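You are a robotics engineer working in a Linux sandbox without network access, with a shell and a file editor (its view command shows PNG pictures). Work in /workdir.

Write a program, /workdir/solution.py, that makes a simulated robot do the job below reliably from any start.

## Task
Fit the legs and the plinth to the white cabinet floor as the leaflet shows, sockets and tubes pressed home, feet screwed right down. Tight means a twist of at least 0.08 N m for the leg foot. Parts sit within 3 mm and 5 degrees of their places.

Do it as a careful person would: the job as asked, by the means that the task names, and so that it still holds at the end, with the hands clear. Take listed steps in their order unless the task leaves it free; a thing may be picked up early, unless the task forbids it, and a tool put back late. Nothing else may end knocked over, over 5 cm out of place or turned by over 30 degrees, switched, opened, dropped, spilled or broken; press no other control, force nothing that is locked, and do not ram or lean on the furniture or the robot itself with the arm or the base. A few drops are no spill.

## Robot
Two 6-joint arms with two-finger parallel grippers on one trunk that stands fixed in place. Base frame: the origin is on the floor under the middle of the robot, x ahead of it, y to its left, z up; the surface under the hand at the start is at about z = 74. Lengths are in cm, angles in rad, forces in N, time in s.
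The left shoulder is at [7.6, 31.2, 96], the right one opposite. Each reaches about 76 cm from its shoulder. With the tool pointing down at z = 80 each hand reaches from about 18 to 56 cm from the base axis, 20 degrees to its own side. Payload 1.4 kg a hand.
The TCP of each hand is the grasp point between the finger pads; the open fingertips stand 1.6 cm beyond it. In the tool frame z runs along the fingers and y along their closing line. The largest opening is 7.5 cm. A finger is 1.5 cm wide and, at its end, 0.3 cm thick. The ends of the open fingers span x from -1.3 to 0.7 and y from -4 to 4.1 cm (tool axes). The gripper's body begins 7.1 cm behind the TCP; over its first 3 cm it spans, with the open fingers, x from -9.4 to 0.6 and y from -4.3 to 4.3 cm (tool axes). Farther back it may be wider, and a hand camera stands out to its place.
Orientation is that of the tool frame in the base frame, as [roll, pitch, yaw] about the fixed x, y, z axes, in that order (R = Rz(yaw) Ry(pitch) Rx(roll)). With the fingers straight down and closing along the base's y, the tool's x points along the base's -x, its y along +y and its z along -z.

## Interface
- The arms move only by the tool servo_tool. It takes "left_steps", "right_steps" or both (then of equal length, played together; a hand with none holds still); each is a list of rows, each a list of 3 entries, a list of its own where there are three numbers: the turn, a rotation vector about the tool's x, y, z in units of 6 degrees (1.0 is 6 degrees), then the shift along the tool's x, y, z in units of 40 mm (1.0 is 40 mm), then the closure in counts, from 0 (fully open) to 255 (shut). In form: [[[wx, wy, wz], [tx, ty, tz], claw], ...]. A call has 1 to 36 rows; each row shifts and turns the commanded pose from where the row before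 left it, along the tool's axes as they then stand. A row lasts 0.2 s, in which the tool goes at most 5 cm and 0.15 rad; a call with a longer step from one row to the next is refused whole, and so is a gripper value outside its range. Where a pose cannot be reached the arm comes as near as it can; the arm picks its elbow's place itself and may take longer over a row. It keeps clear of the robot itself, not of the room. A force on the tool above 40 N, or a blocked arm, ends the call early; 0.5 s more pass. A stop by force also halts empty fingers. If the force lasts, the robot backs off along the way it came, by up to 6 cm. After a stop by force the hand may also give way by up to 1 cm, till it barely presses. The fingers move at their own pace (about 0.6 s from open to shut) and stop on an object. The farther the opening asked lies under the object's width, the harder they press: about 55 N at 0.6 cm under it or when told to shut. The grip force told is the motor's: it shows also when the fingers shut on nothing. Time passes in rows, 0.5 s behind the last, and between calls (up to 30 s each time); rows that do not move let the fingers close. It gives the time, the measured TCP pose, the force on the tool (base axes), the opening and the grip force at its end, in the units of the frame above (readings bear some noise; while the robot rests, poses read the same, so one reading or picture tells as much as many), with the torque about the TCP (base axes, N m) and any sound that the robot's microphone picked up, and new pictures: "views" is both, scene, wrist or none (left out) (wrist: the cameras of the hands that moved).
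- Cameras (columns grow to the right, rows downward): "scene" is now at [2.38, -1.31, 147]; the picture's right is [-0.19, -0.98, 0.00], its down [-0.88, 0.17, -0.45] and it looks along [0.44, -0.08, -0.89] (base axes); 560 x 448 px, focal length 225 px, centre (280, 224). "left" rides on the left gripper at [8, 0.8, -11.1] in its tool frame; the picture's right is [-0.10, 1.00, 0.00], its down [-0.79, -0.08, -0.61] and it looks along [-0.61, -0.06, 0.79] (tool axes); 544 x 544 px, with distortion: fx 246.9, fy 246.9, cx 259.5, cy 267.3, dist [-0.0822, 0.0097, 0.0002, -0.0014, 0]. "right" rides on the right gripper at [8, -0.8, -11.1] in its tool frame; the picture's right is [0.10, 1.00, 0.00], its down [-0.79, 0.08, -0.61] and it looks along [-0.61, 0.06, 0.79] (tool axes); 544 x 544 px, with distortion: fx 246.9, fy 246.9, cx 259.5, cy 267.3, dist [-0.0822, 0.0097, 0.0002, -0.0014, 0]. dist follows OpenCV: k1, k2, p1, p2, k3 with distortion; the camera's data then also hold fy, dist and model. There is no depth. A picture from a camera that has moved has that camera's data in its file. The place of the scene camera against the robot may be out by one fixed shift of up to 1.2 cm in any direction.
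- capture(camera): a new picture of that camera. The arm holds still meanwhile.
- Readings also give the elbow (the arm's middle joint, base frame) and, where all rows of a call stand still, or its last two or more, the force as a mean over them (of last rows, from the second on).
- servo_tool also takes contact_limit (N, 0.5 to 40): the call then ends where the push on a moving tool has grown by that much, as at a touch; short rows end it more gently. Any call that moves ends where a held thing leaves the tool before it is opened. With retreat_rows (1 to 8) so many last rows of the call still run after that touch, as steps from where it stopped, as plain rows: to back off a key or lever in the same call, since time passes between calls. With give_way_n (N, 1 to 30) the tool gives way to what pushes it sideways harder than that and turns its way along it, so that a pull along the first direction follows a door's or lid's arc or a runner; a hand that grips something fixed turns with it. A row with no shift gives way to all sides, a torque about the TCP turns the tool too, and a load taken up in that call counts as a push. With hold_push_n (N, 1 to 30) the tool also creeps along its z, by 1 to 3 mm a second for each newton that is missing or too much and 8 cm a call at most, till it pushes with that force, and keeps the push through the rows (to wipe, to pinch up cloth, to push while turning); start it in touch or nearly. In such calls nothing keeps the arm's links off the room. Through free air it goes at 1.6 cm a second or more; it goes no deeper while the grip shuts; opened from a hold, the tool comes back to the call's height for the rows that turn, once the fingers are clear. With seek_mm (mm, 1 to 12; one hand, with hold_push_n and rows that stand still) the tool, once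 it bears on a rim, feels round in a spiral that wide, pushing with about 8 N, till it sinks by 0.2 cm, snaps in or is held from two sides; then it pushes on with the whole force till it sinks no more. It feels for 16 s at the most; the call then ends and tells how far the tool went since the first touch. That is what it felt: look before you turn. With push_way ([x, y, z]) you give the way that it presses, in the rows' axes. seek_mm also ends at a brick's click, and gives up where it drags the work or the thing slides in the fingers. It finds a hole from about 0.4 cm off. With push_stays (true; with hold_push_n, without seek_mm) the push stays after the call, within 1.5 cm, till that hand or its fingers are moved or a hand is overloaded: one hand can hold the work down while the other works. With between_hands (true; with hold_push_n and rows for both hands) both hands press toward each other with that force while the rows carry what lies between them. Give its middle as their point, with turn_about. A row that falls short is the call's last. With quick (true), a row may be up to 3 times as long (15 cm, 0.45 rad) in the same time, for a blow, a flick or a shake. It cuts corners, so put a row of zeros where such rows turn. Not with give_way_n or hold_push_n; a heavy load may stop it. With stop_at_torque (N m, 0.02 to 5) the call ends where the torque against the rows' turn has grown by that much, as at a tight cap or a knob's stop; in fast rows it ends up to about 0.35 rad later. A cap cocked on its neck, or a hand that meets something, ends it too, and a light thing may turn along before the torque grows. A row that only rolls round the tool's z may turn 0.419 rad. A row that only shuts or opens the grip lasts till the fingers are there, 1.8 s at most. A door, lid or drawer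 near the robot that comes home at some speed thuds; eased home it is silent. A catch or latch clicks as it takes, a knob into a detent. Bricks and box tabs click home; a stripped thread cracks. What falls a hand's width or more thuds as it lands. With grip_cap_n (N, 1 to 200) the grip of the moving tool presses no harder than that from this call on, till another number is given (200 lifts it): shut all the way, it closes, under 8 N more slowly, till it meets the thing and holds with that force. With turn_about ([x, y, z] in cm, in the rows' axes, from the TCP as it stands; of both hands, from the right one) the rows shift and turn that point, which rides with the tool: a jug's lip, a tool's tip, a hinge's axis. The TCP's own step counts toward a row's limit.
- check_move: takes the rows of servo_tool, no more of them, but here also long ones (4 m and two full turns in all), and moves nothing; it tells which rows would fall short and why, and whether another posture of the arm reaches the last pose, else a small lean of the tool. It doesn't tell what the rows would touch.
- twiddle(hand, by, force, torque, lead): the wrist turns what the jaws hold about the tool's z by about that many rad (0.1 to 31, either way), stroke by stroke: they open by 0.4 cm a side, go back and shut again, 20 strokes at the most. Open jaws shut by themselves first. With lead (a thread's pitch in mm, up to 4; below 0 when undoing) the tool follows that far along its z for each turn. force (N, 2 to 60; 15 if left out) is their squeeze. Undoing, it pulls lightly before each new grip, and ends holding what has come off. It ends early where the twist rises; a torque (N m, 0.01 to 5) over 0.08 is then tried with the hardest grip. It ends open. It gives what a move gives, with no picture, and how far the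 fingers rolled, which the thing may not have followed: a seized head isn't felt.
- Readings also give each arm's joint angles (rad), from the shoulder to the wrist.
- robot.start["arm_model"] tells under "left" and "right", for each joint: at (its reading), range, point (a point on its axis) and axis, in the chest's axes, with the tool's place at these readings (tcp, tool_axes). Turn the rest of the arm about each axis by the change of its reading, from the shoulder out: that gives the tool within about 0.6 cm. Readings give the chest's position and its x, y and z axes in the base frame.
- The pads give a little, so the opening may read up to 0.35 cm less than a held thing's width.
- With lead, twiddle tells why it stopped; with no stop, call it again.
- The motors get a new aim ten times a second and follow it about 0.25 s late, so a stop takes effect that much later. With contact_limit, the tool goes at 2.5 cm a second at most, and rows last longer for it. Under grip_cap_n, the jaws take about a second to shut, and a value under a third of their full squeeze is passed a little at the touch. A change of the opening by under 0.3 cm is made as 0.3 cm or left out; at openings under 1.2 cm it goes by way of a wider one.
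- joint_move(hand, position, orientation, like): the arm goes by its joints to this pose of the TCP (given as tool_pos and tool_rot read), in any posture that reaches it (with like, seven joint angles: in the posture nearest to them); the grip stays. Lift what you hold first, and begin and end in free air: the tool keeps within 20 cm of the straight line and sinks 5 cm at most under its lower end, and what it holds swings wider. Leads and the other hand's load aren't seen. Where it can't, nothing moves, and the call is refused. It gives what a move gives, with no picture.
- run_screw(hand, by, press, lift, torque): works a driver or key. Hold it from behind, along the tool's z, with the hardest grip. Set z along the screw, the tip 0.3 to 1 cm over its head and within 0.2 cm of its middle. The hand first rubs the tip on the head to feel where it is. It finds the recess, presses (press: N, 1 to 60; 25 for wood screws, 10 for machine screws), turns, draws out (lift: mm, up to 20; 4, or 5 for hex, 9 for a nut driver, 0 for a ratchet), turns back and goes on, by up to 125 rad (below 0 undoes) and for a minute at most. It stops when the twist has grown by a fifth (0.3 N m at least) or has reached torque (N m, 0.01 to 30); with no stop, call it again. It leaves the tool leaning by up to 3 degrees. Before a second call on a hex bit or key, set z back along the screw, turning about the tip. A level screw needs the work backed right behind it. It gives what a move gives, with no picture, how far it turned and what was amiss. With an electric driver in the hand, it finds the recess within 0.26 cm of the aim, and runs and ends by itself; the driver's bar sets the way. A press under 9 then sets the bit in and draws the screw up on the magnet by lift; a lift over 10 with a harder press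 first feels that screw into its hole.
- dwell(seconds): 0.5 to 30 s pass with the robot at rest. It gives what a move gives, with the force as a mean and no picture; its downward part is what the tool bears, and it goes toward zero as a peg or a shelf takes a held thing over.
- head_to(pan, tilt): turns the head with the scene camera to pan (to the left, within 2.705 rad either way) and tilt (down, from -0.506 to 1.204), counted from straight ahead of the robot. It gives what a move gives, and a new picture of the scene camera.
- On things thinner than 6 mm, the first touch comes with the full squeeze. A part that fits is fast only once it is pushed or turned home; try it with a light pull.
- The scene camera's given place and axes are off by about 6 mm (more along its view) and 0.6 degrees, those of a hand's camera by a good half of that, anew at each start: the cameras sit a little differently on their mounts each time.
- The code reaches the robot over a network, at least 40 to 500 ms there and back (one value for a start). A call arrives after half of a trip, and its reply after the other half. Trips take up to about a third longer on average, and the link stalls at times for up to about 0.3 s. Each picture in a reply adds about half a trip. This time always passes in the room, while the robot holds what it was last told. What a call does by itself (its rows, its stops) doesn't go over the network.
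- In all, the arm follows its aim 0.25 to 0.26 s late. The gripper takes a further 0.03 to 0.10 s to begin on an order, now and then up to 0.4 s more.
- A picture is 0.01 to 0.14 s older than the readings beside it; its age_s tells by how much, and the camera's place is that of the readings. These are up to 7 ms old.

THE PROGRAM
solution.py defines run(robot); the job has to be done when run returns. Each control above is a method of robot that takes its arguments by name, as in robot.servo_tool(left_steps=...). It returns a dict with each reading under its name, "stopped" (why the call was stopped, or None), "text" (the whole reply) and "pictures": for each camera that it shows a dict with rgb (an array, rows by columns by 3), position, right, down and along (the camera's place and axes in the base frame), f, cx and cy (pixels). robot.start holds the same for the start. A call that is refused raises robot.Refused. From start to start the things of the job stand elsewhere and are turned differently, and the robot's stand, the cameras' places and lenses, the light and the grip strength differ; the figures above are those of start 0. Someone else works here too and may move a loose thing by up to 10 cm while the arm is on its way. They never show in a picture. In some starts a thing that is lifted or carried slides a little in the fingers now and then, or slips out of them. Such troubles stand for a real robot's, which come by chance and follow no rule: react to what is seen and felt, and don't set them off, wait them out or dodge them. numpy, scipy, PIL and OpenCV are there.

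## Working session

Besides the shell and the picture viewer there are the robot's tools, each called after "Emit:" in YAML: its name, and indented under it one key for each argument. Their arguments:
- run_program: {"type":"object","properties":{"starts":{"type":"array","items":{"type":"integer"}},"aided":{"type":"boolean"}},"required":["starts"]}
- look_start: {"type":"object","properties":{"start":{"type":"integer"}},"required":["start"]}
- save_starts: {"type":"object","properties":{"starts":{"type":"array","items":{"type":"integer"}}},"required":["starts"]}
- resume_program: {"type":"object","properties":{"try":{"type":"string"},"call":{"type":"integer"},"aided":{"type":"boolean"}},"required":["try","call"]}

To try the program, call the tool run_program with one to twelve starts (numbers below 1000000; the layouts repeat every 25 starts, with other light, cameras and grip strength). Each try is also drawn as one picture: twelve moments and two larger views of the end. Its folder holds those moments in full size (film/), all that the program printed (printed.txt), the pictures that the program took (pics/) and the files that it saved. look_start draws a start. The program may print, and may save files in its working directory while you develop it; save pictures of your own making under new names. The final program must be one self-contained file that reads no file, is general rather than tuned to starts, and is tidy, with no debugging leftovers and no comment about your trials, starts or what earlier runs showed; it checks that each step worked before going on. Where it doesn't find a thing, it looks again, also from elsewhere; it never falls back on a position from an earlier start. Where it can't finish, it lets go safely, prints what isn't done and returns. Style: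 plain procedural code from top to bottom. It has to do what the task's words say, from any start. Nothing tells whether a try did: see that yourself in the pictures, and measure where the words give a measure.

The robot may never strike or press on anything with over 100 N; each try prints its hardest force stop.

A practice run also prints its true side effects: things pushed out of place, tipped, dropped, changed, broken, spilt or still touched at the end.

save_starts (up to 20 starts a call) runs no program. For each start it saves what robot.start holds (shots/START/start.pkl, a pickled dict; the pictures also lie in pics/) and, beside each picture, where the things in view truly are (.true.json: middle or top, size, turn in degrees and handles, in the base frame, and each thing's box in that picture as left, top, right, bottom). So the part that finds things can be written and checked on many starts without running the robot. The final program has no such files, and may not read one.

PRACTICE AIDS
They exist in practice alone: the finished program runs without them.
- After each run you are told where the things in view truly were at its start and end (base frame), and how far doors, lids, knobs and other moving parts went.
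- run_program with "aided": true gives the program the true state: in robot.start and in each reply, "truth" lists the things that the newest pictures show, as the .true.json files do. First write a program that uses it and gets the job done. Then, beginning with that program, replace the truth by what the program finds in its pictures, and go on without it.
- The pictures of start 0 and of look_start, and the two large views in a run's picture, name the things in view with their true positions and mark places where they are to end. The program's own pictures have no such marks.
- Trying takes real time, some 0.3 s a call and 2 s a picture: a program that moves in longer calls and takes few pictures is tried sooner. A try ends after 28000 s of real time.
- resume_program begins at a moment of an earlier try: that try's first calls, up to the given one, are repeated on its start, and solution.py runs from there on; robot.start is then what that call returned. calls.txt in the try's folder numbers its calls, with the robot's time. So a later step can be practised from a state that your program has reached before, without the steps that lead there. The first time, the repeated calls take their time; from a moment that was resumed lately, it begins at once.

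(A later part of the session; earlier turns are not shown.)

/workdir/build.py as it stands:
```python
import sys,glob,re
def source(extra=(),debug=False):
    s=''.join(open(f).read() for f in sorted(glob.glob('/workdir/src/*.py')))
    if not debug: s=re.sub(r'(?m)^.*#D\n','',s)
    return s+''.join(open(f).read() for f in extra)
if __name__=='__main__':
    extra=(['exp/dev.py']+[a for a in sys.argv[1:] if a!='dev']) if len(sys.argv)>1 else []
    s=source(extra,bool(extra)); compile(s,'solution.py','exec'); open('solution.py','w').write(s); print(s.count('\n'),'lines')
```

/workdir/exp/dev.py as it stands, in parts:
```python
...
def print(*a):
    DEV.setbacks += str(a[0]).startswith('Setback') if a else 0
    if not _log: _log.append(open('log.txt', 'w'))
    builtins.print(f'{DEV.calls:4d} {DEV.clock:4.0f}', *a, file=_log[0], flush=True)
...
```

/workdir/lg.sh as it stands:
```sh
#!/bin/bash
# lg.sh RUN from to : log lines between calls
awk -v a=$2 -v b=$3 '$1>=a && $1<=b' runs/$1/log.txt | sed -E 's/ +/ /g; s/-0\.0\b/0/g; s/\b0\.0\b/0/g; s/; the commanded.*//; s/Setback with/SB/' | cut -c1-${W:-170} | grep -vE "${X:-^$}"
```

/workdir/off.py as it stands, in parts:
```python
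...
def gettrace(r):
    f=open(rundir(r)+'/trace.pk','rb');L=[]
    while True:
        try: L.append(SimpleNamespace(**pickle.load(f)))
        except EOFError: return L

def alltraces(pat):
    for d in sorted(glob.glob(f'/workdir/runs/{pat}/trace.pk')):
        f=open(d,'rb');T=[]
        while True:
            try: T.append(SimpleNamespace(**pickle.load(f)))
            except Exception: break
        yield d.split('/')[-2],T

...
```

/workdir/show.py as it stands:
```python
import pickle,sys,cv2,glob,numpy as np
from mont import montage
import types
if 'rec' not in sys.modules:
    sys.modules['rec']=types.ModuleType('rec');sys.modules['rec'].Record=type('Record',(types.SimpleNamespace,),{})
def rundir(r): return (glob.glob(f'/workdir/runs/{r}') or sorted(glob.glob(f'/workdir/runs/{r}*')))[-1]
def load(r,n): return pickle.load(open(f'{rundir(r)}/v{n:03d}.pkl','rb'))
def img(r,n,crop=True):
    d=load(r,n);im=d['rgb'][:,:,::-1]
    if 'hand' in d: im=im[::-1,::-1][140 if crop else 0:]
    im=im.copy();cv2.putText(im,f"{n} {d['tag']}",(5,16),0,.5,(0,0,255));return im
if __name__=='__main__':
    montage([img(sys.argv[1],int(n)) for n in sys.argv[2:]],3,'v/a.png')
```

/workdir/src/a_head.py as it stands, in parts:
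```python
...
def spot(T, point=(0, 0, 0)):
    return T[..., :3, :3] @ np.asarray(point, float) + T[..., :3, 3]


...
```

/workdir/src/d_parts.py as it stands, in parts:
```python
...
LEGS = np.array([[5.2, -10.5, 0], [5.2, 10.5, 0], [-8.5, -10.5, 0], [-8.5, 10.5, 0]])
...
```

```bash
cd /workdir && cat > socks.py <<'EOF'
exec(open('off.py').read())
# per run: history of each leg's socket (z, tilt) & tube offsets when they change after the socket is home
for name,T in alltraces(sys.argv[1]):
    try: F=load(name,0)['F']
    except Exception:
        try: F=load(name,int(sorted(glob.glob(f'runs/{name}/v*.pkl'))[-1][-7:-4]))['F']
        except Exception: continue
    if F is None: continue
    state={};out=[]
    for t in T:
        for th in t.truth or []:
            if th['name'] in('leg socket','leg tube'):
                c=np.array(th['centre'])-F
                d=norm((LEGS-c)[:,:2],axis=1);leg=d.argmin()
                if d[leg]<1.5 and c[2]<(3.6 if 'sock' in th['name'] else 8.5):
                    s=(round(float(c[2]),1),round(th['tilt']),*np.round((c-LEGS[leg])[:2],1).tolist())
                    k=(th['name'][4:8],int(leg))
                    if state.get(k)!=s:
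                        out.append((t.call,k,s,[b for b in t.by if b not in('follow','follow_together','send','play','work','persist','_run','run','fit_part')][-3:]))
                        state[k]=s
    print(name,len(T),{k:v for k,v in state.items() if v[1]>0 or abs(v[2])+abs(v[3])>0.1})
    if len(sys.argv)>2:
        for o in out:
            if str(o[1][1]) in sys.argv[2]: print('   ',*o)
EOF
python3 socks.py '050_start141' 0123 | cut -c1-150 | awk '$1>240 || NR==1'
```

```text
050_start141 1000 {('sock', 0): (2.6, 2, 0.0, 0.1), ('tube', 0): (6.5, 2, -0.1, 0.1)}
    243 ('tube', 2) (8.1, 1, 0.0, 0.1) ['set_tube', 'feel_in', 'land']
    244 ('tube', 2) (6.9, 1, -0.1, 0.1) ['set_tube', 'feel_in', 'push']
    245 ('tube', 2) (6.6, 1, -0.1, 0.1) ['press_in_grip', 'press', 'push']
    246 ('tube', 2) (6.5, 1, -0.1, 0.1) ['press_in_grip', 'press', 'push']
    246 ('sock', 2) (2.5, 0, -0.1, 0.1) ['press_in_grip', 'press', 'push']
    247 ('tube', 2) (6.4, 0, -0.1, 0.1) ['press_in_grip', 'press', 'push']
    247 ('sock', 2) (2.4, 0, -0.1, 0.1) ['press_in_grip', 'press', 'push']
    254 ('sock', 0) (2.4, 0, 0.0, 0.0) ['recover', 'look_at', 'travel']
    254 ('tube', 2) (6.9, 6, 0.6, 0.0) ['recover', 'look_at', 'travel']
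    254 ('sock', 2) (2.9, 6, 0.2, 0.0) ['recover', 'look_at', 'travel']
    254 ('sock', 3) (2.5, 0, 0.0, 0.0) ['recover', 'look_at', 'travel']
    254 ('tube', 0) (6.4, 0, 0.0, 0.0) ['recover', 'look_at', 'travel']
    254 ('sock', 1) (2.4, 0, 0.0, 0.0) ['recover', 'look_at', 'travel']
    254 ('tube', 1) (6.4, 0, 0.0, 0.0) ['recover', 'look_at', 'travel']
    294 ('tube', 3) (8.2, 1, 0.0, 0.3) ['set_tube', 'feel_in', 'land']
    295 ('tube', 3) (8.2, 1, 0.0, 0.2) ['set_tube', 'feel_in', 'push']
    298 ('tube', 3) (8.3, 1, 0.0, 0.2) ['set_tube', 'feel_in', 'land']
    299 ('tube', 3) (8.2, 0, 0.1, -0.1) ['set_tube', 'feel_in', 'land']
    300 ('tube', 3) (6.5, 1, 0.0, 0.0) ['set_tube', 'feel_in', 'push']
    300 ('sock', 3) (2.4, 0, 0.0, 0.0) ['set_tube', 'feel_in', 'push']
    302 ('tube', 3) (6.5, 0, 0.0, 0.0) ['press_in_grip', 'press', 'push']
    304 ('tube', 3) (6.5, 1, 0.0, 0.0) ['press_in_grip', 'press', 'push']
    305 ('tube', 3) (6.4, 0, 0.0, 0.0) ['press_in_grip', 'press', 'push']
    434 ('sock', 0) (2.5, 0, 0.0, 0.0) ['set_foot', 'feel_in', 'push']
    434 ('sock', 2) (2.9, 6, 0.1, 0.0) ['set_foot', 'feel_in', 'push']
    443 ('sock', 0) (2.4, 0, 0.0, 0.0) ['screw_down']
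    447 ('sock', 0) (2.5, 0, 0.0, 0.0) ['screw_down', 'set_fingers']
    458 ('sock', 0) (2.4, 0, 0.0, 0.0) ['screw_down']
    459 ('sock', 0) (2.5, 0, 0.0, 0.0) ['screw_down', 'set_fingers']
    463 ('sock', 0) (2.4, 0, 0.0, 0.0) ['screw_down']
    467 ('sock', 0) (2.5, 0, 0.0, 0.0) ['screw_down', 'set_fingers']
    468 ('sock', 0) (2.4, 0, 0.0, 0.0) ['screw_down']
    472 ('sock', 0) (2.5, 0, 0.0, 0.0) ['screw_down', 'set_fingers']
    473 ('sock', 0) (2.4, 0, 0.0, 0.0) ['screw_down']
    477 ('sock', 0) (2.5, 0, 0.0, 0.0) ['screw_down', 'set_fingers']
    478 ('sock', 0) (2.4, 0, 0.0, 0.0) ['screw_down']
    487 ('sock', 0) (2.5, 0, 0.0, 0.0) ['screw_down', 'set_fingers']
    488 ('sock', 2) (2.9, 6, 0.2, 0.0) ['screw_down']
    492 ('sock', 2) (2.9, 6, 0.1, 0.0) ['screw_down', 'set_fingers']
    493 ('sock', 0) (2.4, 0, 0.0, 0.0) ['screw_down']
    493 ('sock', 2) (2.9, 6, 0.2, 0.0) ['screw_down']
    507 ('sock', 0) (2.5, 0, 0.0, 0.0) ['screw_down', 'set_fingers']
    508 ('sock', 0) (2.5, 0, -0.1, 0.0) ['screw_down']
    508 ('tube', 2) (6.9, 6, 0.5, 0.0) ['screw_down']
    508 ('sock', 2) (2.9, 6, 0.1, 0.0) ['screw_down']
    508 ('tube', 0) (6.4, 0, -0.1, 0.0) ['screw_down']
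    512 ('tube', 0) (6.4, 0, 0.0, 0.0) ['screw_down', 'set_fingers']
    513 ('tube', 0) (6.4, 0, -0.1, 0.0) ['screw_down']
    523 ('sock', 0) (2.6, 2, -0.1, 0.0) ['screw_down']
    523 ('tube', 0) (6.5, 2, -0.3, 0.1) ['screw_down']
    539 ('tube', 2) (6.9, 6, 0.5, 0.1) ['set_foot', 'feel_in', 'push']
    542 ('tube', 2) (6.9, 6, 0.5, 0.0) ['set_foot', 'feel_in', 'push']
    542 ('sock', 1) (2.5, 0, 0.0, 0.0) ['set_foot', 'feel_in', 'push']
    542 ('tube', 1) (6.4, 0, 0.0, 0.1) ['set_foot', 'feel_in', 'push']
    543 ('tube', 0) (6.5, 2, -0.2, 0.1) ['set_part', 'set_foot', 'push']
    550 ('tube', 1) (6.4, 0, 0.0, 0.0) ['screw_down', 'set_fingers']
    555 ('tube', 1) (6.4, 0, -0.1, 0.1) ['screw_down', 'set_fingers']
    556 ('tube', 1) (6.4, 0, 0.0, 0.0) ['screw_down']
    557 ('tube', 1) (6.4, 0, 0.0, 0.1) ['screw_down', 'set_fingers']
    560 ('tube', 1) (6.4, 0, -0.1, 0.1) ['screw_down', 'set_fingers']
    561 ('tube', 1) (6.4, 0, 0.0, 0.1) ['screw_down']
    562 ('tube', 1) (6.4, 0, -0.1, 0.1) ['screw_down', 'set_fingers']
    566 ('tube', 1) (6.4, 0, 0.0, 0.1) ['screw_down']
    580 ('tube', 1) (6.4, 0, 0.0, 0.0) ['screw_down', 'set_fingers']
    626 ('tube', 2) (6.9, 6, 0.5, 0.1) ['screw_down']
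    670 ('tube', 2) (6.8, 6, 0.5, 0.1) ['set_foot', 'feel_in', 'land']
    670 ('sock', 2) (2.9, 6, 0.1, 0.1) ['set_foot', 'feel_in', 'land']
    671 ('sock', 2) (2.9, 5, 0.1, 0.1) ['set_foot', 'feel_in', 'push']
    672 ('tube', 2) (6.8, 5, 0.5, 0.1) ['set_foot', 'feel_in', 'push']
    674 ('tube', 2) (6.8, 6, 0.5, 0.2) ['set_foot', 'feel_in', 'land']
    674 ('sock', 2) (2.8, 6, 0.1, 0.1) ['set_foot', 'feel_in', 'land']
    675 ('tube', 2) (6.7, 6, 0.5, 0.3) ['set_foot', 'feel_in', 'push']
    676 ('tube', 3) (6.4, 0, 0.0, 0.1) ['set_foot', 'feel_in', 'push']
    676 ('sock', 3) (2.4, 0, 0.0, 0.1) ['set_foot', 'feel_in', 'push']
    691 ('sock', 0) (2.6, 2, -0.1, 0.1) ['set_foot', 'feel_in', 'land']
    705 ('sock', 1) (2.4, 0, 0.0, 0.0) ['set_foot', 'feel_in', 'push']
    706 ('sock', 1) (2.5, 0, 0.0, 0.0) ['set_foot', 'feel_in', 'push']
    708 ('sock', 1) (2.4, 0, 0.0, 0.0) ['set_foot', 'feel_in', 'land']
    716 ('sock', 1) (2.4, 0, 0.0, 0.1) ['set_foot', 'feel_in', 'land']
    716 ('tube', 1) (6.4, 0, 0.0, 0.1) ['set_foot', 'feel_in', 'land']
    728 ('tube', 2) (6.7, 5, 0.5, 0.3) ['set_foot', 'feel_in', 'land']
    728 ('sock', 2) (2.8, 5, 0.1, 0.1) ['set_foot', 'feel_in', 'land']
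    734 ('sock', 0) (2.6, 2, 0.0, 0.1) ['set_foot', 'feel_in', 'push']
    736 ('tube', 2) (6.7, 5, 0.4, 0.3) ['set_part', 'set_foot', 'feel_in']
    738 ('tube', 2) (6.7, 5, 0.5, 0.3) ['set_foot', 'feel_in', 'land']
    741 ('tube', 2) (6.7, 5, 0.4, 0.3) ['set_foot', 'feel_in', 'land']
    768 ('sock', 2) (2.7, 5, 0.1, 0.1) ['set_foot', 'feel_in', 'push']
    770 ('sock', 2) (2.8, 5, 0.1, 0.1) ['set_part', 'set_foot', 'feel_in']
    792 ('sock', 2) (2.7, 5, 0.1, 0.1) ['set_foot', 'feel_in', 'land']
    793 ('tube', 2) (6.6, 4, 0.4, 0.1) ['set_foot', 'feel_in', 'push']
    793 ('sock', 2) (2.7, 4, 0.1, 0.1) ['set_foot', 'feel_in', 'push']
    797 ('tube', 2) (6.6, 4, 0.4, 0.0) ['set_foot', 'feel_in', 'push']
    818 ('sock', 2) (2.7, 4, 0.1, 0.0) ['set_foot', 'feel_in', 'push']
    828 ('tube', 3) (6.4, 0, 0.0, 0.0) ['set_foot', 'feel_in', 'push']
    828 ('sock', 3) (2.4, 0, 0.0, 0.0) ['set_foot', 'feel_in', 'push']
    851 ('sock', 2) (2.6, 4, 0.1, 0.0) ['set_foot', 'feel_in', 'land']
    852 ('tube', 0) (6.5, 2, -0.1, 0.1) ['set_foot', 'feel_in', 'push']
    856 ('tube', 2) (6.5, 3, 0.3, 0.0) ['set_foot', 'feel_in', 'push']
    856 ('sock', 2) (2.6, 3, 0.1, 0.0) ['set_foot', 'feel_in', 'push']
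    862 ('sock', 1) (2.4, 0, 0.0, 0.0) ['set_foot', 'feel_in', 'push']
    862 ('tube', 1) (6.4, 0, 0.0, 0.0) ['set_foot', 'feel_in', 'push']
    872 ('tube', 2) (6.5, 2, 0.3, 0.0) ['set_foot', 'feel_in', 'land']
    873 ('tube', 2) (6.5, 3, 0.3, 0.0) ['set_foot', 'feel_in', 'push']
    877 ('tube', 2) (6.5, 2, 0.3, 0.0) ['set_foot', 'feel_in', 'land']
    878 ('sock', 2) (2.6, 2, 0.1, 0.0) ['set_foot', 'feel_in', 'push']
    879 ('tube', 2) (6.5, 3, 0.3, 0.0) ['set_foot', 'feel_in', 'push']
    880 ('tube', 2) (6.5, 2, 0.3, 0.0) ['set_foot', 'feel_in', 'land']
    913 ('tube', 2) (6.5, 2, 0.2, 0.0) ['set_foot', 'feel_in', 'land']
    918 ('tube', 2) (6.5, 1, 0.2, 0.0) ['set_foot', 'feel_in', 'push']
    918 ('sock', 2) (2.5, 1, 0.1, 0.0) ['set_foot', 'feel_in', 'push']
    922 ('tube', 2) (6.5, 1, 0.1, 0.0) ['set_foot', 'feel_in', 'push']
    923 ('tube', 2) (6.5, 1, 0.2, 0.0) ['set_foot', 'feel_in', 'push']
    926 ('tube', 2) (6.5, 1, 0.1, 0.0) ['set_foot', 'feel_in', 'push']
    935 ('tube', 2) (6.5, 1, 0.0, 0.0) ['screw_down']
    935 ('sock', 2) (2.5, 1, 0.0, 0.0) ['screw_down']
    949 ('sock', 1) (2.4, 0, 0.0, 0.1) ['screw_down', 'set_fingers']
    949 ('tube', 1) (6.4, 0, 0.0, 0.1) ['screw_down', 'set_fingers']
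    954 ('tube', 2) (6.5, 0, 0.0, 0.0) ['screw_down', 'set_fingers']
    954 ('sock', 2) (2.5, 0, 0.0, 0.0) ['screw_down', 'set_fingers']
    960 ('tube', 2) (6.4, 0, 0.0, 0.0) ['screw_down']
    975 ('tube', 2) (6.4, 0, 0.0, 0.1) ['screw_down']
    976 ('sock', 2) (2.5, 0, 0.0, 0.1) ['screw_down', 'set_fingers']
    990 ('tube', 2) (6.4, 0, 0.0, 0.0) ['set_foot', 'feel_in', 'push']
    990 ('sock', 2) (2.5, 0, 0.0, 0.0) ['set_foot', 'feel_in', 'push']
    990 ('sock', 3) (2.5, 0, 0.0, 0.0) ['set_foot', 'feel_in', 'push']
    991 ('tube', 3) (6.4, 0, 0.1, 0.0) ['set_part', 'set_foot', 'push']
    992 ('tube', 3) (6.4, 0, 0.0, 0.0) ['set_part', 'let_go', 'set_fingers']
    1020 ('tube', 2) (6.4, 0, 0.0, 0.1) ['screw_down']
    1030 ('tube', 3) (6.4, 0, 0.0, 0.1) ['screw_down']
    1031 ('tube', 3) (6.4, 0, 0.0, 0.0) ['screw_down', 'set_fingers']
    1040 ('tube', 3) (6.4, 0, 0.0, 0.1) ['screw_down']
    1041 ('tube', 3) (6.4, 0, 0.0, 0.0) ['screw_down', 'set_fingers']
    1044 ('tube', 3) (6.4, 0, 0.0, 0.1) ['screw_down', 'set_fingers']
    1045 ('sock', 2) (2.5, 0, 0.0, 0.1) ['screw_down']
    1045 ('sock', 3) (2.4, 0, 0.0, 0.0) ['screw_down']
    1046 ('tube', 3) (6.4, 0, 0.0, 0.0) ['screw_down', 'set_fingers']
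    1046 ('sock', 3) (2.5, 0, 0.0, 0.0) ['screw_down', 'set_fingers']
    1049 ('sock', 3) (2.4, 0, 0.0, 0.0) ['screw_down', 'set_fingers']
    1050 ('tube', 3) (6.4, 0, 0.0, 0.1) ['screw_down']
    1050 ('sock', 3) (2.5, 0, 0.0, 0.1) ['screw_down']
    1059 ('tube', 3) (6.4, 0, 0.0, 0.0) ['screw_down', 'set_fingers']
    1060 ('tube', 3) (6.4, 0, 0.0, 0.1) ['screw_down']
    1064 ('tube', 3) (6.4, 0, 0.0, 0.0) ['screw_down', 'set_fingers']
    1065 ('tube', 3) (6.4, 0, 0.0, 0.1) ['screw_down']
    1102 ('sock', 3) (2.4, 0, 0.0, 0.1) ['fit_plinth', 'hang_plinth', 'pinch']
    1103 ('sock', 3) (2.5, 0, 0.0, 0.1) ['raise_up', 'bear', 'carry']
    1132 ('sock', 3) (2.4, 0, 0.0, 0.1) ['fit_plinth', 'hang_plinth', 'pinch']
    1133 ('sock', 3) (2.5, 0, 0.0, 0.1) ['raise_up', 'bear', 'carry']
    1138 ('sock', 3) (2.4, 0, 0.0, 0.1) ['hook_on', 'bear', 'carry']
    1142 ('sock', 3) (2.4, 0, 0.0, 0.0) ['fit_plinth', 'hang_plinth', 'release_both']
```

```bash
cd /workdir && ls runs | sed 's/_start.*//' | uniq -c | tr '\n' ' '; ls runs/*/trace.pk | wc -l; python3 socks.py '0[345]*' 2>&1 | grep -v '{}' | cut -c1-250
```

```text
      1 003       1 004       3 005       1 006       1 007       1 008       1 009       1 010       1 011       1 012       1 013       1 014       8 015       1 016       1 017       2 018       4 019       4 020       2 021       4 022       1 023      12 024       1 025       1 026       3 027       8 028       8 029       5 030       6 031      10 032       8 033      10 034       1 035       1 036      10 037      10 042       1 043      10 044      10 045       1 046      10 047       1 048       8 050       4 051       4 052      10 053 78
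034_start57 307 {('sock', 2): (2.4, 0, -0.1, 0.1), ('sock', 3): (2.4, 0, -0.1, 0.1), ('tube', 0): (6.4, 0, -0.1, 0.1)}
042_start108 601 {('sock', 0): (2.4, 0, -0.1, -0.1), ('sock', 1): (2.4, 0, -0.1, -0.1), ('sock', 2): (2.5, 0, -0.1, -0.1), ('sock', 3): (2.5, 0, -0.1, -0.1), ('tube', 0): (6.4, 0, -0.1, -0.1), ('tube', 1): (6.4, 0, -0.1, -0.1), ('tube', 2): (6.4, 0, 
042_start257 582 {('sock', 2): (2.5, 1, 0.0, 0.0), ('tube', 2): (6.5, 1, 0.0, 0.0)}
043_start257 55 {('tube', 2): (6.5, 1, 0.0, 0.0), ('sock', 2): (2.5, 1, 0.0, 0.0)}
046_start108 151 {('sock', 0): (2.5, 0, -0.1, -0.1), ('tube', 3): (6.4, 0, -0.1, -0.1), ('sock', 2): (2.5, 0, -0.1, -0.1), ('tube', 1): (6.4, 0, -0.1, -0.1), ('sock', 1): (2.4, 0, -0.1, -0.1), ('tube', 0): (6.4, 0, -0.1, -0.1), ('sock', 3): (2.5, 0, 
050_start137 532 {('sock', 2): (2.5, 1, -0.1, 0.0), ('tube', 2): (6.4, 1, 0.0, 0.0)}
050_start141 1000 {('sock', 0): (2.6, 2, 0.0, 0.1), ('tube', 0): (6.5, 2, -0.1, 0.1)}
```

```bash
cd /workdir && W=200 ./lg.sh 050_start141 437 535; cat > /tmp/q.py <<'EOF'
exec(open('off.py').read())
T=gettrace('050_start141');F=load('050_start141',0)['F']
for t in T:
    if 505<=t.call<=528:
        th=[(x['name'][4:8],(np.array(x['centre'])-F-LEGS[0]).round(1).tolist(),x['tilt']) for x in t.truth if norm((np.array(x['centre'])-F-LEGS[0])[:2])<1.5 and 'clip' not in x['name']]
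        print(t.call,t.by[-3:],len(t.commands),'tcp',(spot(t.tool)-LEGS[0]).round(2),'op',t.opening,'g',t.grip,'F',t.force,'M',t.moment,th[::2])
EOF
python3 /tmp/q.py | sed "s/'//g" | cut -c1-260
```

```text
 437 1129 SET leg foot 0 fast False v87 0.75 [-0.1 0.2 11.9 | -0.2 -0.3 0.1] <0 0 -13.0 y-98 t0/0>
 437 1129 stroke right slant 40 span 110
 446 1155 v88 shut [-0.1 0.3 0.9 | 4.67 11.6 end [0.4 -1.9 0.4 | -0.5 -0.3 -0.1] 4.67 0.08 110 z 9.54 0.81 <0.1 -0.1 -0.6 y151 t0/0>
 451 1170 v89 shut [0 0.4 -1.5 4.7 12.8 end [0.6 -1.1 -1.3 | -0.4 -0.2 -0.3] 4.7 0.1 110 z 9.46 0.75 <0 -0.3 -0.4 y41 t0/0>
 456 1185 v90 shut [0.5 0.6 -0.2 4.64 10.8 end [0.4 -1.4 -0.6 | -0.4 -0.5 -0.2] 4.64 0.1 110 z 9.36 0.75 <0 -0.3 -0.4 y-69 t0/0>
 461 1200 v91 shut [0 -0.9 1.5 4.67 11.4 end [-0.2 0.2 0.9 | -0.5 -0.2 0] 4.67 0.1 110 z 9.27 0.78 <0 -0.1 -0.3 y-179 t0/0>
 466 1214 v92 shut [-0.2 -0.9 -0.1 4.74 7.7 end [0.1 -0.1 -0.1 | -0.2 -0.1 0] 4.74 0.12 110 z 9.17 0.75 <-0.1 -0.2 -0.3 y71 t0/0>
 471 1230 v93 shut [-0.4 -1.1 1.3 4.64 10.2 end [-0.1 0.4 1.0 | -0.3 -0.1 -0.1] 4.64 0.1 110 z 9.08 0.73 <0 -0.3 -0.2 y-38 t0/0>
 476 1244 v94 shut [0.1 -0.1 1.1 4.67 11.1 end [0.3 -0.6 0.8 | -0.5 -0.3 -0.1] 4.67 0.08 110 z 8.98 0.78 <-0.2 0 -0.2 y-148 t0/0>
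 481 1259 v95 shut [-0.6 -1.0 0.5 | 4.74 8.4 end [-0.1 0.3 0.2 | -0.4 0.1 -0.1] 4.74 0.14 110 z 8.89 0.76 <-0.1 -0.3 -0.1 y103 t0/0>
 486 1274 v96 shut [0.2 -0.1 0.8 4.61 12.9 end [0.3 -0.7 0.7 | -0.3 -0.3 0] 4.61 0.08 110 z 8.80 0.74 <0.2 -0.3 0 y-7 t0/0>
 491 1290 v97 shut [0.6 0.3 1.7 4.67 13.2 end [0.2 -0.7 1.4 | -0.5 -0.4 0] 4.67 0.12 110 z 8.71 0.79 <-0.1 -0.1 0.1 y-117 t0/0>
 496 1304 v98 shut [-0.6 -1.0 1.7 | 4.74 7.4 end [-0.4 0.6 1.4 | -0.4 0 0.1] 4.74 0.09 110 z 8.62 0.78 <0 -0.3 0.2 y133 t0/0>
 501 1320 v99 shut [0.4 0 0.6 | 4.61 10.5 end [0.1 -0.8 0.5 | -0.4 -0.4 -0.2] 4.61 0.09 110 z 8.53 0.77 <0 -0.3 -0.7 y24 t0/0>
 506 1334 v100 shut [0 -0.5 2.1 | 4.7 12.0 end [0.1 0 1.8 | -0.3 -0.1 0.2] 4.67 0.2 110 z 8.50 0.74 <-0.4 0 0 y-86 t0/0>
 511 1348 v101 shut [-0.5 0.1 0.9 | 4.67 11.9 end [-1.7 1.4 -3.9 | 0.3 0.7 0.3] 4.64 0.15 92 z 8.45 0.76 <0.8 -0.1 -0.5 y-98 t0/0>
 516 1360 v102 shut [1.0 0.4 -1.2 4.7 11.2 end [-1.1 1.2 -3.1 | 0 0.5 0.3] 4.64 0.21 73 z 8.55 0.67 <0.1 -0.8 0.5 y-98 t0/2>
 521 1373 v103 shut [-0.7 0 -7.3 4.67 10.4 end [-8.0 8.6 -6.7 | 0.5 2.6 1.9] 4.54 0.33 50 z 8.43 0.78 <1.1 -0.3 -0.7 y-98 t0/0>
 526 1386 v104 shut [-0.3 -0.6 2.1 4.67 10.8 end [5.4 -10.7 0.6 | -1.2 -1.0 -0.5] 4.54 0.39 110 z 8.46 0.60 <3.3 -1.5 -1.4 y-98 t2/2>
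 527 1388 take leg foot [ 2. -34. 2.] right slant 40 moves 1 cost 9
 529 1396 close v105 0.79 cover 0.67 cal 0 0.70 3 [-2.9 1.9 0 | -0.1 0.4 0.1] <-1.8 0.9 0 y108 t0/0>
 532 1403 shut 4.67 [1.1 1.4 1.2 | -0.1 0.1 0.1]
 535 1413 in hand v106 cal 0 0.87 4 0.82 0.45 0.82 ('[0.1 -0.2 0.2 | -0.3 0 0]', '<-2.5 -1.4 0.6 y130 t1/1>')
 535 1413 hover slant 41 v106 q [ 0.47 0.95 -0.7 0.67 -0.09 0.14]
506 [screw_down, follow, follow_together] 19 tcp [-0.52 -0.24 11.42] op 6.46 g 0.1 F [-11.4, 1.5, 0.6] M [-0.07, -0.04, -0.1] [(sock, [0.0, 0.0, 2.4], 0), (tube, [0.0, 0.0, 6.4], 0)]
507 [screw_down, set_fingers, send] 4 tcp [-0.41 -0.31 11.5 ] op 4.67 g 11.9 F [-9.9, 1.7, 0.6] M [-0.12, -0.08, -0.09] [(sock, [0.0, 0.0, 2.5], 0), (tube, [0.0, 0.0, 6.4], 0)]
508 [screw_down, follow, follow_together] 18 tcp [-0.48  0.52 11.02] op 4.64 g 8.6 F [-8.4, -3.0, 2.7] M [0.12, -0.01, 0.15] [(sock, [-0.1, 0.0, 2.5], 0), (tube, [-0.1, 0.0, 6.4], 0)]
509 [screw_down, set_fingers, send] 2 tcp [-0.56  0.52 10.57] op 6.56 g 0.0 F [-5.9, -2.7, 1.8] M [0.0, -0.07, 0.1] [(sock, [-0.1, 0.0, 2.5], 0), (tube, [-0.1, 0.0, 6.4], 0)]
511 [screw_down, follow, follow_together] 16 tcp [-0.38 -0.18 11.23] op 6.56 g 0.0 F [-7.8, 0.9, 0.8] M [-0.04, -0.06, -0.17] [(sock, [-0.1, 0.0, 2.5], 0), (tube, [-0.1, 0.0, 6.4], 0)]
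512 [screw_down, set_fingers, send] 4 tcp [-0.35 -0.14 11.25] op 4.7 g 11.2 F [-8.8, 0.8, -0.1] M [-0.11, -0.14, -0.12] [(sock, [-0.1, 0.0, 2.5], 0), (tube, [0.0, 0.0, 6.4], 0)]
513 [screw_down, follow, follow_together] 15 tcp [-0.42  0.5  11.05] op 4.64 g 10.8 F [-14.2, -4.8, 1.1] M [0.12, -0.05, 0.21] [(sock, [-0.1, 0.0, 2.5], 0), (tube, [-0.1, 0.0, 6.4], 0)]
514 [screw_down, set_fingers, send] 2 tcp [-0.92  0.39 10.13] op 6.53 g 0.1 F [-6.0, -3.1, 1.6] M [-0.01, -0.03, 0.07] [(sock, [-0.1, 0.0, 2.5], 0), (tube, [-0.1, 0.0, 6.4], 0)]
516 [screw_down, follow, follow_together] 13 tcp [-0.56 -0.05 10.71] op 6.53 g 0.0 F [10.5, 1.0, -2.1] M [-0.07, 0.12, -0.11] [(sock, [-0.1, 0.0, 2.5], 0), (tube, [-0.1, 0.0, 6.4], 0)]
517 [screw_down, set_fingers, send] 4 tcp [-0.56 -0.   10.74] op 4.67 g 10.4 F [9.0, 2.3, -0.3] M [-0.07, 0.04, -0.1] [(sock, [-0.1, 0.0, 2.5], 0), (tube, [-0.1, 0.0, 6.4], 0)]
518 [screw_down, follow, follow_together] 12 tcp [-1.11  1.23 10.8 ] op 4.54 g 11.6 F [-15.8, -4.7, 0.6] M [0.16, -0.16, 0.33] [(sock, [-0.1, 0.0, 2.5], 0), (tube, [-0.1, 0.0, 6.4], 0)]
519 [screw_down, set_fingers, send] 2 tcp [-1.16  1.22 10.41] op 6.56 g 0.1 F [-8.7, -2.9, 0.7] M [0.11, 0.06, 0.12] [(sock, [-0.1, 0.0, 2.5], 0), (tube, [-0.1, 0.0, 6.4], 0)]
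521 [screw_down, follow, follow_together] 22 tcp [-0.32 -0.42 11.57] op 6.56 g 0.0 F [-14.0, 2.0, 0.6] M [-0.11, -0.02, -0.08] [(sock, [-0.1, 0.0, 2.5], 0), (tube, [-0.1, 0.0, 6.4], 0)]
522 [screw_down, set_fingers, send] 4 tcp [-0.28 -0.48 11.55] op 4.67 g 10.8 F [-9.1, 1.5, 0.0] M [-0.1, 0.05, -0.1] [(sock, [-0.1, 0.0, 2.5], 0), (tube, [-0.1, 0.0, 6.4], 0)]
523 [screw_down, follow, follow_together] 20 tcp [ 0.23 -0.7  11.4 ] op 4.54 g 12.6 F [-13.1, -8.1, 0.2] M [0.16, -0.13, 0.39] [(sock, [-0.1, 0.0, 2.6], 2), (tube, [-0.3, 0.1, 6.5], 2)]
524 [screw_down, set_fingers, send] 2 tcp [-0.92  0.15 10.3 ] op 6.46 g 0.0 F [-6.7, -3.1, 1.0] M [-0.17, -0.07, 0.02] [(sock, [-0.1, 0.0, 2.6], 2), (tube, [-0.3, 0.1, 6.5], 2)]
526 [screw_down, follow, follow_together] 13 tcp [-0.47 -0.07 10.87] op 6.46 g 0.0 F [12.1, 2.3, -1.4] M [-0.05, 0.15, -0.12] [(sock, [-0.1, 0.0, 2.6], 2), (tube, [-0.3, 0.1, 6.5], 2)]
527 [screw_down, follow, follow_together] 6 tcp [-0.79 -0.22 14.44] op 6.46 g 0.1 F [-0.8, 0.0, -6.3] M [0.02, -0.12, 0.01] [(sock, [-0.1, 0.0, 2.6], 2), (tube, [-0.3, 0.1, 6.5], 2)]
```

```bash
cd /workdir && sed -n 1,135p src/h_plan.py
```

```text
# ---------------------------------------------------------------- keeping clear

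FINGER_BALLS = np.array([[x, r, z, r] for z, r, back, count in [
    (1.45, 0.15, -0.7, 3), (0.7, 0.22, -1.35, 3), (-0.2, 0.3, -2.1, 4), (-1.3, 0.45, -2.9, 4),
    (-2.6, 0.7, -3.8, 4), (-4.2, 1.0, -5.4, 4), (-5.8, 1.3, -8.2, 5)] for x in np.linspace(back, 0.6 - r, count)])
BODY_BALLS = np.array([[x, y, -7.6, 2.0] for x in np.linspace(-8, -0.8, 4) for y in np.linspace(-3.3, 3.3, 4)]
                      + [[-4.4, 0, z, 3.7] for z in (-11, -14, -17)]
                      + [[8.5, 0.8, -11.8, 2.6], [8.5, -0.8, -11.8, 2.6], [5, 0, -13, 2], [2, 0, -13, 2]])
ARM_BALLS = [(3, [7.4, 0, 4]), (3, [7.4, 0, 7]), (3, [0, 0, 0]), (3, [2, 0, 5]), (2, [17, 0, 6]), (2, [9, 0, 6])]


def gaps_to(things, points, radii):
    """The least distance of each set of balls from each thing, counted up to 4 cm."""
    gaps = np.full((len(things), len(points)), 4.0)
    radii = np.broadcast_to(radii, points.shape[:-1])
    columns = np.moveaxis(points, -1, 0)
    low, high = (np.ascontiguousarray(columns + side * (radii + 4), np.float32) for side in (-1, 1))
    for gap, thing in zip(gaps, things):
        half = abs(thing.pose[:3, :3]) @ (thing.kind.high - thing.kind.middle)
        least, most = np.float32([middle(thing) - half, middle(thing) + half])[..., None, None]
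        near = np.nonzero(np.all((low < most) & (high > least), 0))
        if len(near[0]):
            np.minimum.at(gap, near[0], distance(thing.kind.shape, apply(inv(thing.pose), points[near])) - radii[near])
    return gaps


def berths(things):
    return np.array([[thing.kind.berth] for thing in things])


def all_but(thing):
    return [other for other in job.things if other is not thing] + job.bench


def arm_balls(arm, q, opening, loaded):
    """Middles and radii of balls that stand for the arm in each of these postures."""
    frames = shoulder_pose(arm) @ joint_frames(q)
    balls = np.vstack([FINGER_BALLS, FINGER_BALLS * [1, -1, 1, 1], BODY_BALLS])
    if loaded:
        points = arm.load.kind.edges[::5, :3]
        balls = np.vstack([balls, np.c_[apply(arm.grip, points), np.full(len(points), 0.1)]])
    sliding = np.outer(np.sign(balls[:, 1]) * (np.arange(len(balls)) < 2 * len(FINGER_BALLS)), Y)
    hand = apply(frames[:, 6], balls[:, :3] + np.multiply.outer(opening / 2, sliding))
    links = [spot(frames[:, joint], point)[:, None] for joint, point in ARM_BALLS]
    return np.concatenate([hand] + links, 1), np.r_[balls[:, 3], np.full(len(links), 3.7)]


def arm_gaps(arm, q, opening, things, loaded=False):
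    return gaps_to(things, *arm_balls(arm, q, opening, loaded))


def raised(arm, q, height, back):
    """The posture with the tool lifted to a height and drawn back toward the shoulder, or the nearest such."""
    T = tool_pose(arm, q)
    inward = unit((spot(arm.shoulder) - spot(T)) * [1, 1, 0])
    changes = sorted(product(range(-6, 12, 2), range(0, 50, 7)), key=lambda change: abs(change[0]) + change[1] / 6)
    steps = [np.r_[inward * (back + more) + Z * max(height - T[2, 3], 0), np.cross(Z, inward) * slant * DEG]
             for more, slant in changes]
    postures = np.vstack([posture(arm, nudged(T, np.array(steps))), q])
    return postures[postures[:, 2] >= min(q[2], STRETCHED)][0] if height else q


def detours(arm, goal):
    """Runs of postures to pass on the way to a goal: the plain ones first, then random ones."""
    for height, back in [(0, 0), (10, 0), (14, 0), (18, 0), (22, 0), (14, 6), (22, 8), (28, 4)]:
        yield [raised(arm, q, height, back) for q in (arm.q, goal)]
    for _ in range(80):
        first, last = (raised(arm, q, *job.dice.uniform([6, -8], [28, 12])) for q in (arm.q, goal))
        between = first + (last - first) * job.dice.uniform(size=6)
        yield [first, raised(arm, between, *job.dice.uniform([14, -15], [32, 10])), last]


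def route(arm, goal):
    """Postures, row by row, that take the arm and its load to the goal clear of everything."""
    best = (-0.9, None)
    opening = max(arm.opening, 7.5 * (1 - arm.claw / 255))
    for count, detour in enumerate(detours(arm, goal)):
        stops = [arm.q] + detour + [goal]
        path = np.vstack([arm.q] + [swing_path(a, b) for a, b in zip(stops, stops[1:]) if abs(a - b).max() > 1e-3])
        gaps = arm_gaps(arm, path, opening, job.things + job.bench, bool(arm.load))
        places = spot(tool_pose(arm, path))
        wanted = np.minimum(*(gaps[:, [end]] + 0.2 * norm(places - places[end], axis=1) for end in (0, -1)))
        spare = np.min(gaps - np.minimum(wanted - 0.2, berths(job.things + job.bench) + 0.7))
        best = max(best, (spare, path), key=lambda entry: entry[0])
        if best[0] >= (0 if count < 7 else -0.5):
            break
    route_note(arm, goal, detour, best, opening)  #D
    if best[1] is None:
        raise Setback("there is no clear way for the arm")
    return np.vstack([best[1][1:], goal])


def ready_fingers(arm, opening):
    """Set the opening for the way to come, first rising till the fingers can take it untouched."""
    rises = np.arange(10)
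    ends = np.array([upward_path(arm, rise)[-1] for rise in rises])
    gaps = np.min([arm_gaps(arm, ends, width, job.things + job.bench) for width in np.linspace(arm.opening, opening, 6)], (0, 1))
    rise = rises[np.argmax(gaps >= min(gaps.max(), 0.8))]
    if rise and abs(opening - arm.opening) > 0.3:
        print(f'    clear by {rise}', gaps[:rise + 1])  #D
        follow(arm, upward_path(arm, rise), rest=0)
    arm.claw = closure(opening)


def rest_posture(arm):
    return np.array([1.15 * arm.side, 0.2, -0.2, 1.3, 0, 0])


def parked(arm):
    return abs(arm.q - rest_posture(arm)).max() < 0.15


def park(arm):
    if not parked(arm):
        follow(arm, route(arm, rest_posture(arm)), rest=0)


def travel(arm, goal, rest=2, picture=False):
    """Take the tool to a pose, with the other arm out of the way. An arm that reaches far takes longer to settle."""
    q = posture(arm, goal, 0.01)
    if np.isnan(q).any():
        raise Setback("a pose is out of reach")
    for other in job.arms:
        if other is not arm:
            park(other)
    take_up_command(arm)
    follow(arm, route(arm, q), rest=rest * (4 if q[2] < STRETCHED + 0.15 else 1), picture=picture)


# ---------------------------------------------------------------- choosing grasps

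HOVER = 4.0
MOVE_COST = 4.0
AWKWARD = 20.0
TOUCH_COST = 60.0
```

```bash
cd /workdir && sed -n 135,200p src/h_plan.py && sed -n '/^def hand_view/,/^def [a-z_]*(/p' src/e_camera.py && cat exp/e27.py exp/e25.py && nproc
```

```text
TOUCH_COST = 60.0


def joint_strain(arm, T):
    """How near tool poses bring the joints to their ends; infinite where out of reach.

    Postures in which the present step has already gone wrong count as strained, too.
    """
    q = posture(arm, T) - arm.errors[:6]
    cost = 0.7 * np.sum(np.maximum(1 - np.minimum(q - LOWEST, HIGHEST - q) / 0.3, 0) ** 2, -1)
    cost += np.maximum(1 + (STRETCHED - q[..., 2]) / 0.25, 0) ** 2
    cost += sum(1.5 * np.exp(-np.sum((q - failed) ** 2, -1) / 0.2) for failed in arm.shunned)
    return np.nan_to_num(cost, nan=np.inf)


def strain(arm, T, rise):
    """How awkward tool poses are that are come to from above."""
    return ((lean(T @ DOWN) / (45 * DEG)) ** 2 + (T[..., 2, 1] / 0.2) ** 2
            + joint_strain(arm, T) + joint_strain(arm, shift(rise * Z) @ T))


def crowding(arm, T, opening, things):
    """How near the open hand comes to things at and above these poses; infinite where it runs into one."""
    gaps = np.minimum(*(arm_gaps(arm, posture(arm, shift(lift * Z) @ T, -0.1), opening, things) for lift in (0, HOVER)))
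    least = gaps.min(0)
    cost = 1.4 * np.sum(berths(things) * np.maximum(berths(things) - gaps, 0) ** 2, 0)
    return np.where(least > -job.leeway, cost + TOUCH_COST * (least < 0.08) * (1.1 - least), np.inf)


def with_crowding(costs, arm, T, opening, things):
    """The costs of tool poses, with their crowding added."""
    costs, open_to = costs.copy(), np.isfinite(costs)
    if open_to.any():
        costs[open_to] += crowding(arm, T[open_to], np.broadcast_to(opening, costs.shape)[open_to], things)
    return costs


def reach_costs(kind, places, rise):
    """The strain of every grasp at every place, by place, arm and grasp."""
    costs = np.full((len(places), 2, len(kind.grasps.poses)), np.inf, np.float32)
    upward = np.einsum("pa,gab->pgb", places[:, 2, :3], kind.grasps.poses[:, :3, :3], optimize=True)
    p, g = np.nonzero((upward[..., 2] < -0.45) & ((abs(upward[..., 1]) < 0.3) | kind.grasps.by_faces))
    for a, arm in enumerate(job.arms):
        costs[p, a, g] = strain(arm, places[p] @ kind.grasps.poses[g], rise)
    return costs


def way_stations(thing, any_lie=False):
    """Poses in which a part may be put down on the way, to be taken anew."""
    others = [other for other in job.things if other is not thing]
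    spots = np.array([[x, 0, FLOOR_TOP] for x in (-8, -1.5, 5)])
    spots = list(spots[gaps_to(others, spots[:, None] + Z, 4.0).min(0, initial=4) > 1.5])
    grid = plane_grid(np.arange(-14, 20, 2), np.arange(-56, 57, 2), 0).reshape(-1, 3)
    room = gaps_to(others + job.bench[1:], grid[:, None] + Z, 4.5).min(0)
    for arm in job.arms:
        merit = np.where(room > 0.5, room - 0.2 * norm(grid - spot(arm.shoulder, [38, 0, -22]), axis=1), -np.inf)
        for _ in range(2):
            if merit.max() > -np.inf:
                spots.append(grid[merit.argmax()])
                merit[norm(grid - spots[-1], axis=1) < 8] = -np.inf
    rests = [pose for lie in thing.kind.lies[:None if any_lie else thing.kind.rests] for pose in resting(thing.kind, lie, 30)]
    return np.array([shift(place) @ rest for place in spots for rest in rests]).reshape(-1, 4, 4)


def plan_carry(thing, goals, fitting):
    """The first move of the easiest way to bring a part to one of its goals, in a fitting grasp.
def hand_view(arm):
    """The picture that came with the last move, or else a new one."""
    if arm.name not in arm.reply["pictures"] or arm.reply is job.robot.start:
        send(arm, [arm.command], picture=True)
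    view = make_view(arm.reply["pictures"].pop(arm.name), camera_pose(arm, arm.errors))
    view.arm, view.tool = arm, tool_pose(arm)
    mask_hand(view)
    if arm.load:
        arm.load.pose = load_pose(arm)
    calibrate(arm, view)
    view.tool = view.pose @ inv(nudged(arm.mount, arm.errors[12:18]))
    return view



import traceback
_loose, _way_stations = loose, way_stations
def only(kind, choose):
    global loose
    loose = lambda k: [t for t in _loose(k) if k is not kind or choose(t)]
def state(kind, place):
    t = near_truth(kind.name, spot(place, kind.middle)); print('   truth', t, 'wanted', spot(place, kind.middle), round(lean(place) / DEG))
def back(kind, choose):
    global loose
    for attempt in range(3):
        try:
            only(kind, choose); chosen = loose(kind)[:1]; only(kind, lambda t: t in chosen)
            arm, goal = bring(kind, seats(kind, 2)); loose = _loose
            print('  BACK OK', versus(kind, load_pose(arm)))
            return set_aside(arm)
        except Setback as why:
            loose = _loose; print('SB back', why); free_hands(); survey([], middle(chosen[0]) if chosen else (0, 0, 0), 14)
def flip(kind, lie):
    global loose, way_stations
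    fitting = kind.grasps.fitting.copy(); kind.grasps.fitting[:] = True
    way_stations = lambda t, any_lie=False: _way_stations(t, True)
    try:
        thing = min(_loose(kind), key=lambda t: norm(middle(t))); only(kind, lambda t: t is thing)
        goals = np.array([p for p in _way_stations(thing, True) if abs(lean(p) / DEG - lie) < 3])
        print('=== FLIP', kind.name)
        arm, place = bring(kind, goals); put_down(arm, place); state(kind, place)
    except Setback as why:
        print('SB flip', why); place = None
    loose, way_stations, kind.grasps.fitting = _loose, _way_stations, fitting
    free_hands()
    if place is not None:
        survey([], spot(place), 10)
        print('=== seen', [(middle(t).round(1), round(lean(t.pose) / DEG)) for t in _loose(kind)])
        back(kind, lambda t: norm((middle(t) - spot(place))[:2]) < 5 or lean(t.pose) > 1.4)
def work():
    DEV.limit = 420
    feet = _loose(FOOT)
    foot = max(feet, key=lambda t: (lambda c: c if np.isfinite(c) else 500)(plan_carry(t, seats(FOOT, 2), FOOT.grasps.fitting).cost) * (norm(to_shoulder(t)) < 55) * (lean(t.pose) > 0.5))
    print('=== FACE', middle(foot)); foot.balked = 4.7
    keep = FOOT.grasps.drawbacks.copy(); FOOT.grasps.drawbacks[FOOT.grasps.widths == 1.2] = -3
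    back(FOOT, lambda t: t is foot); FOOT.grasps.drawbacks = keep
    order = [(FOOT, 180), (SOCKET, 180), (CLIP, 161)]
    for kind, lie in order:
        flip(kind, lie)
    for arm in job.arms: park(arm)
    print('END')
import traceback
def run(robot):
    global AWKWARD
    restore(robot, '042_start108', 103)
    try:
        DEV.most = 8; DEV.limit = 1100
        print('hardship', [hardship(p, np.eye(4)) for p in loose(FOOT)])
        free_hands()
        AWKWARD = 0.0
        try:
            make_way(loose(FOOT))
        except Setback as why:
            print('Setback in make_way', why)
        AWKWARD = 20.0
        print('plinth now', [(p.pose[:3, 3].round(1), round(np.degrees(np.arctan2(p.pose[1, 0], p.pose[0, 0])))) for p in loose(PLINTH)])
        print('hardship', [hardship(p, np.eye(4)) for p in loose(FOOT)])
        work()
    except Exception:
        print(traceback.format_exc()[-900:])
2
```

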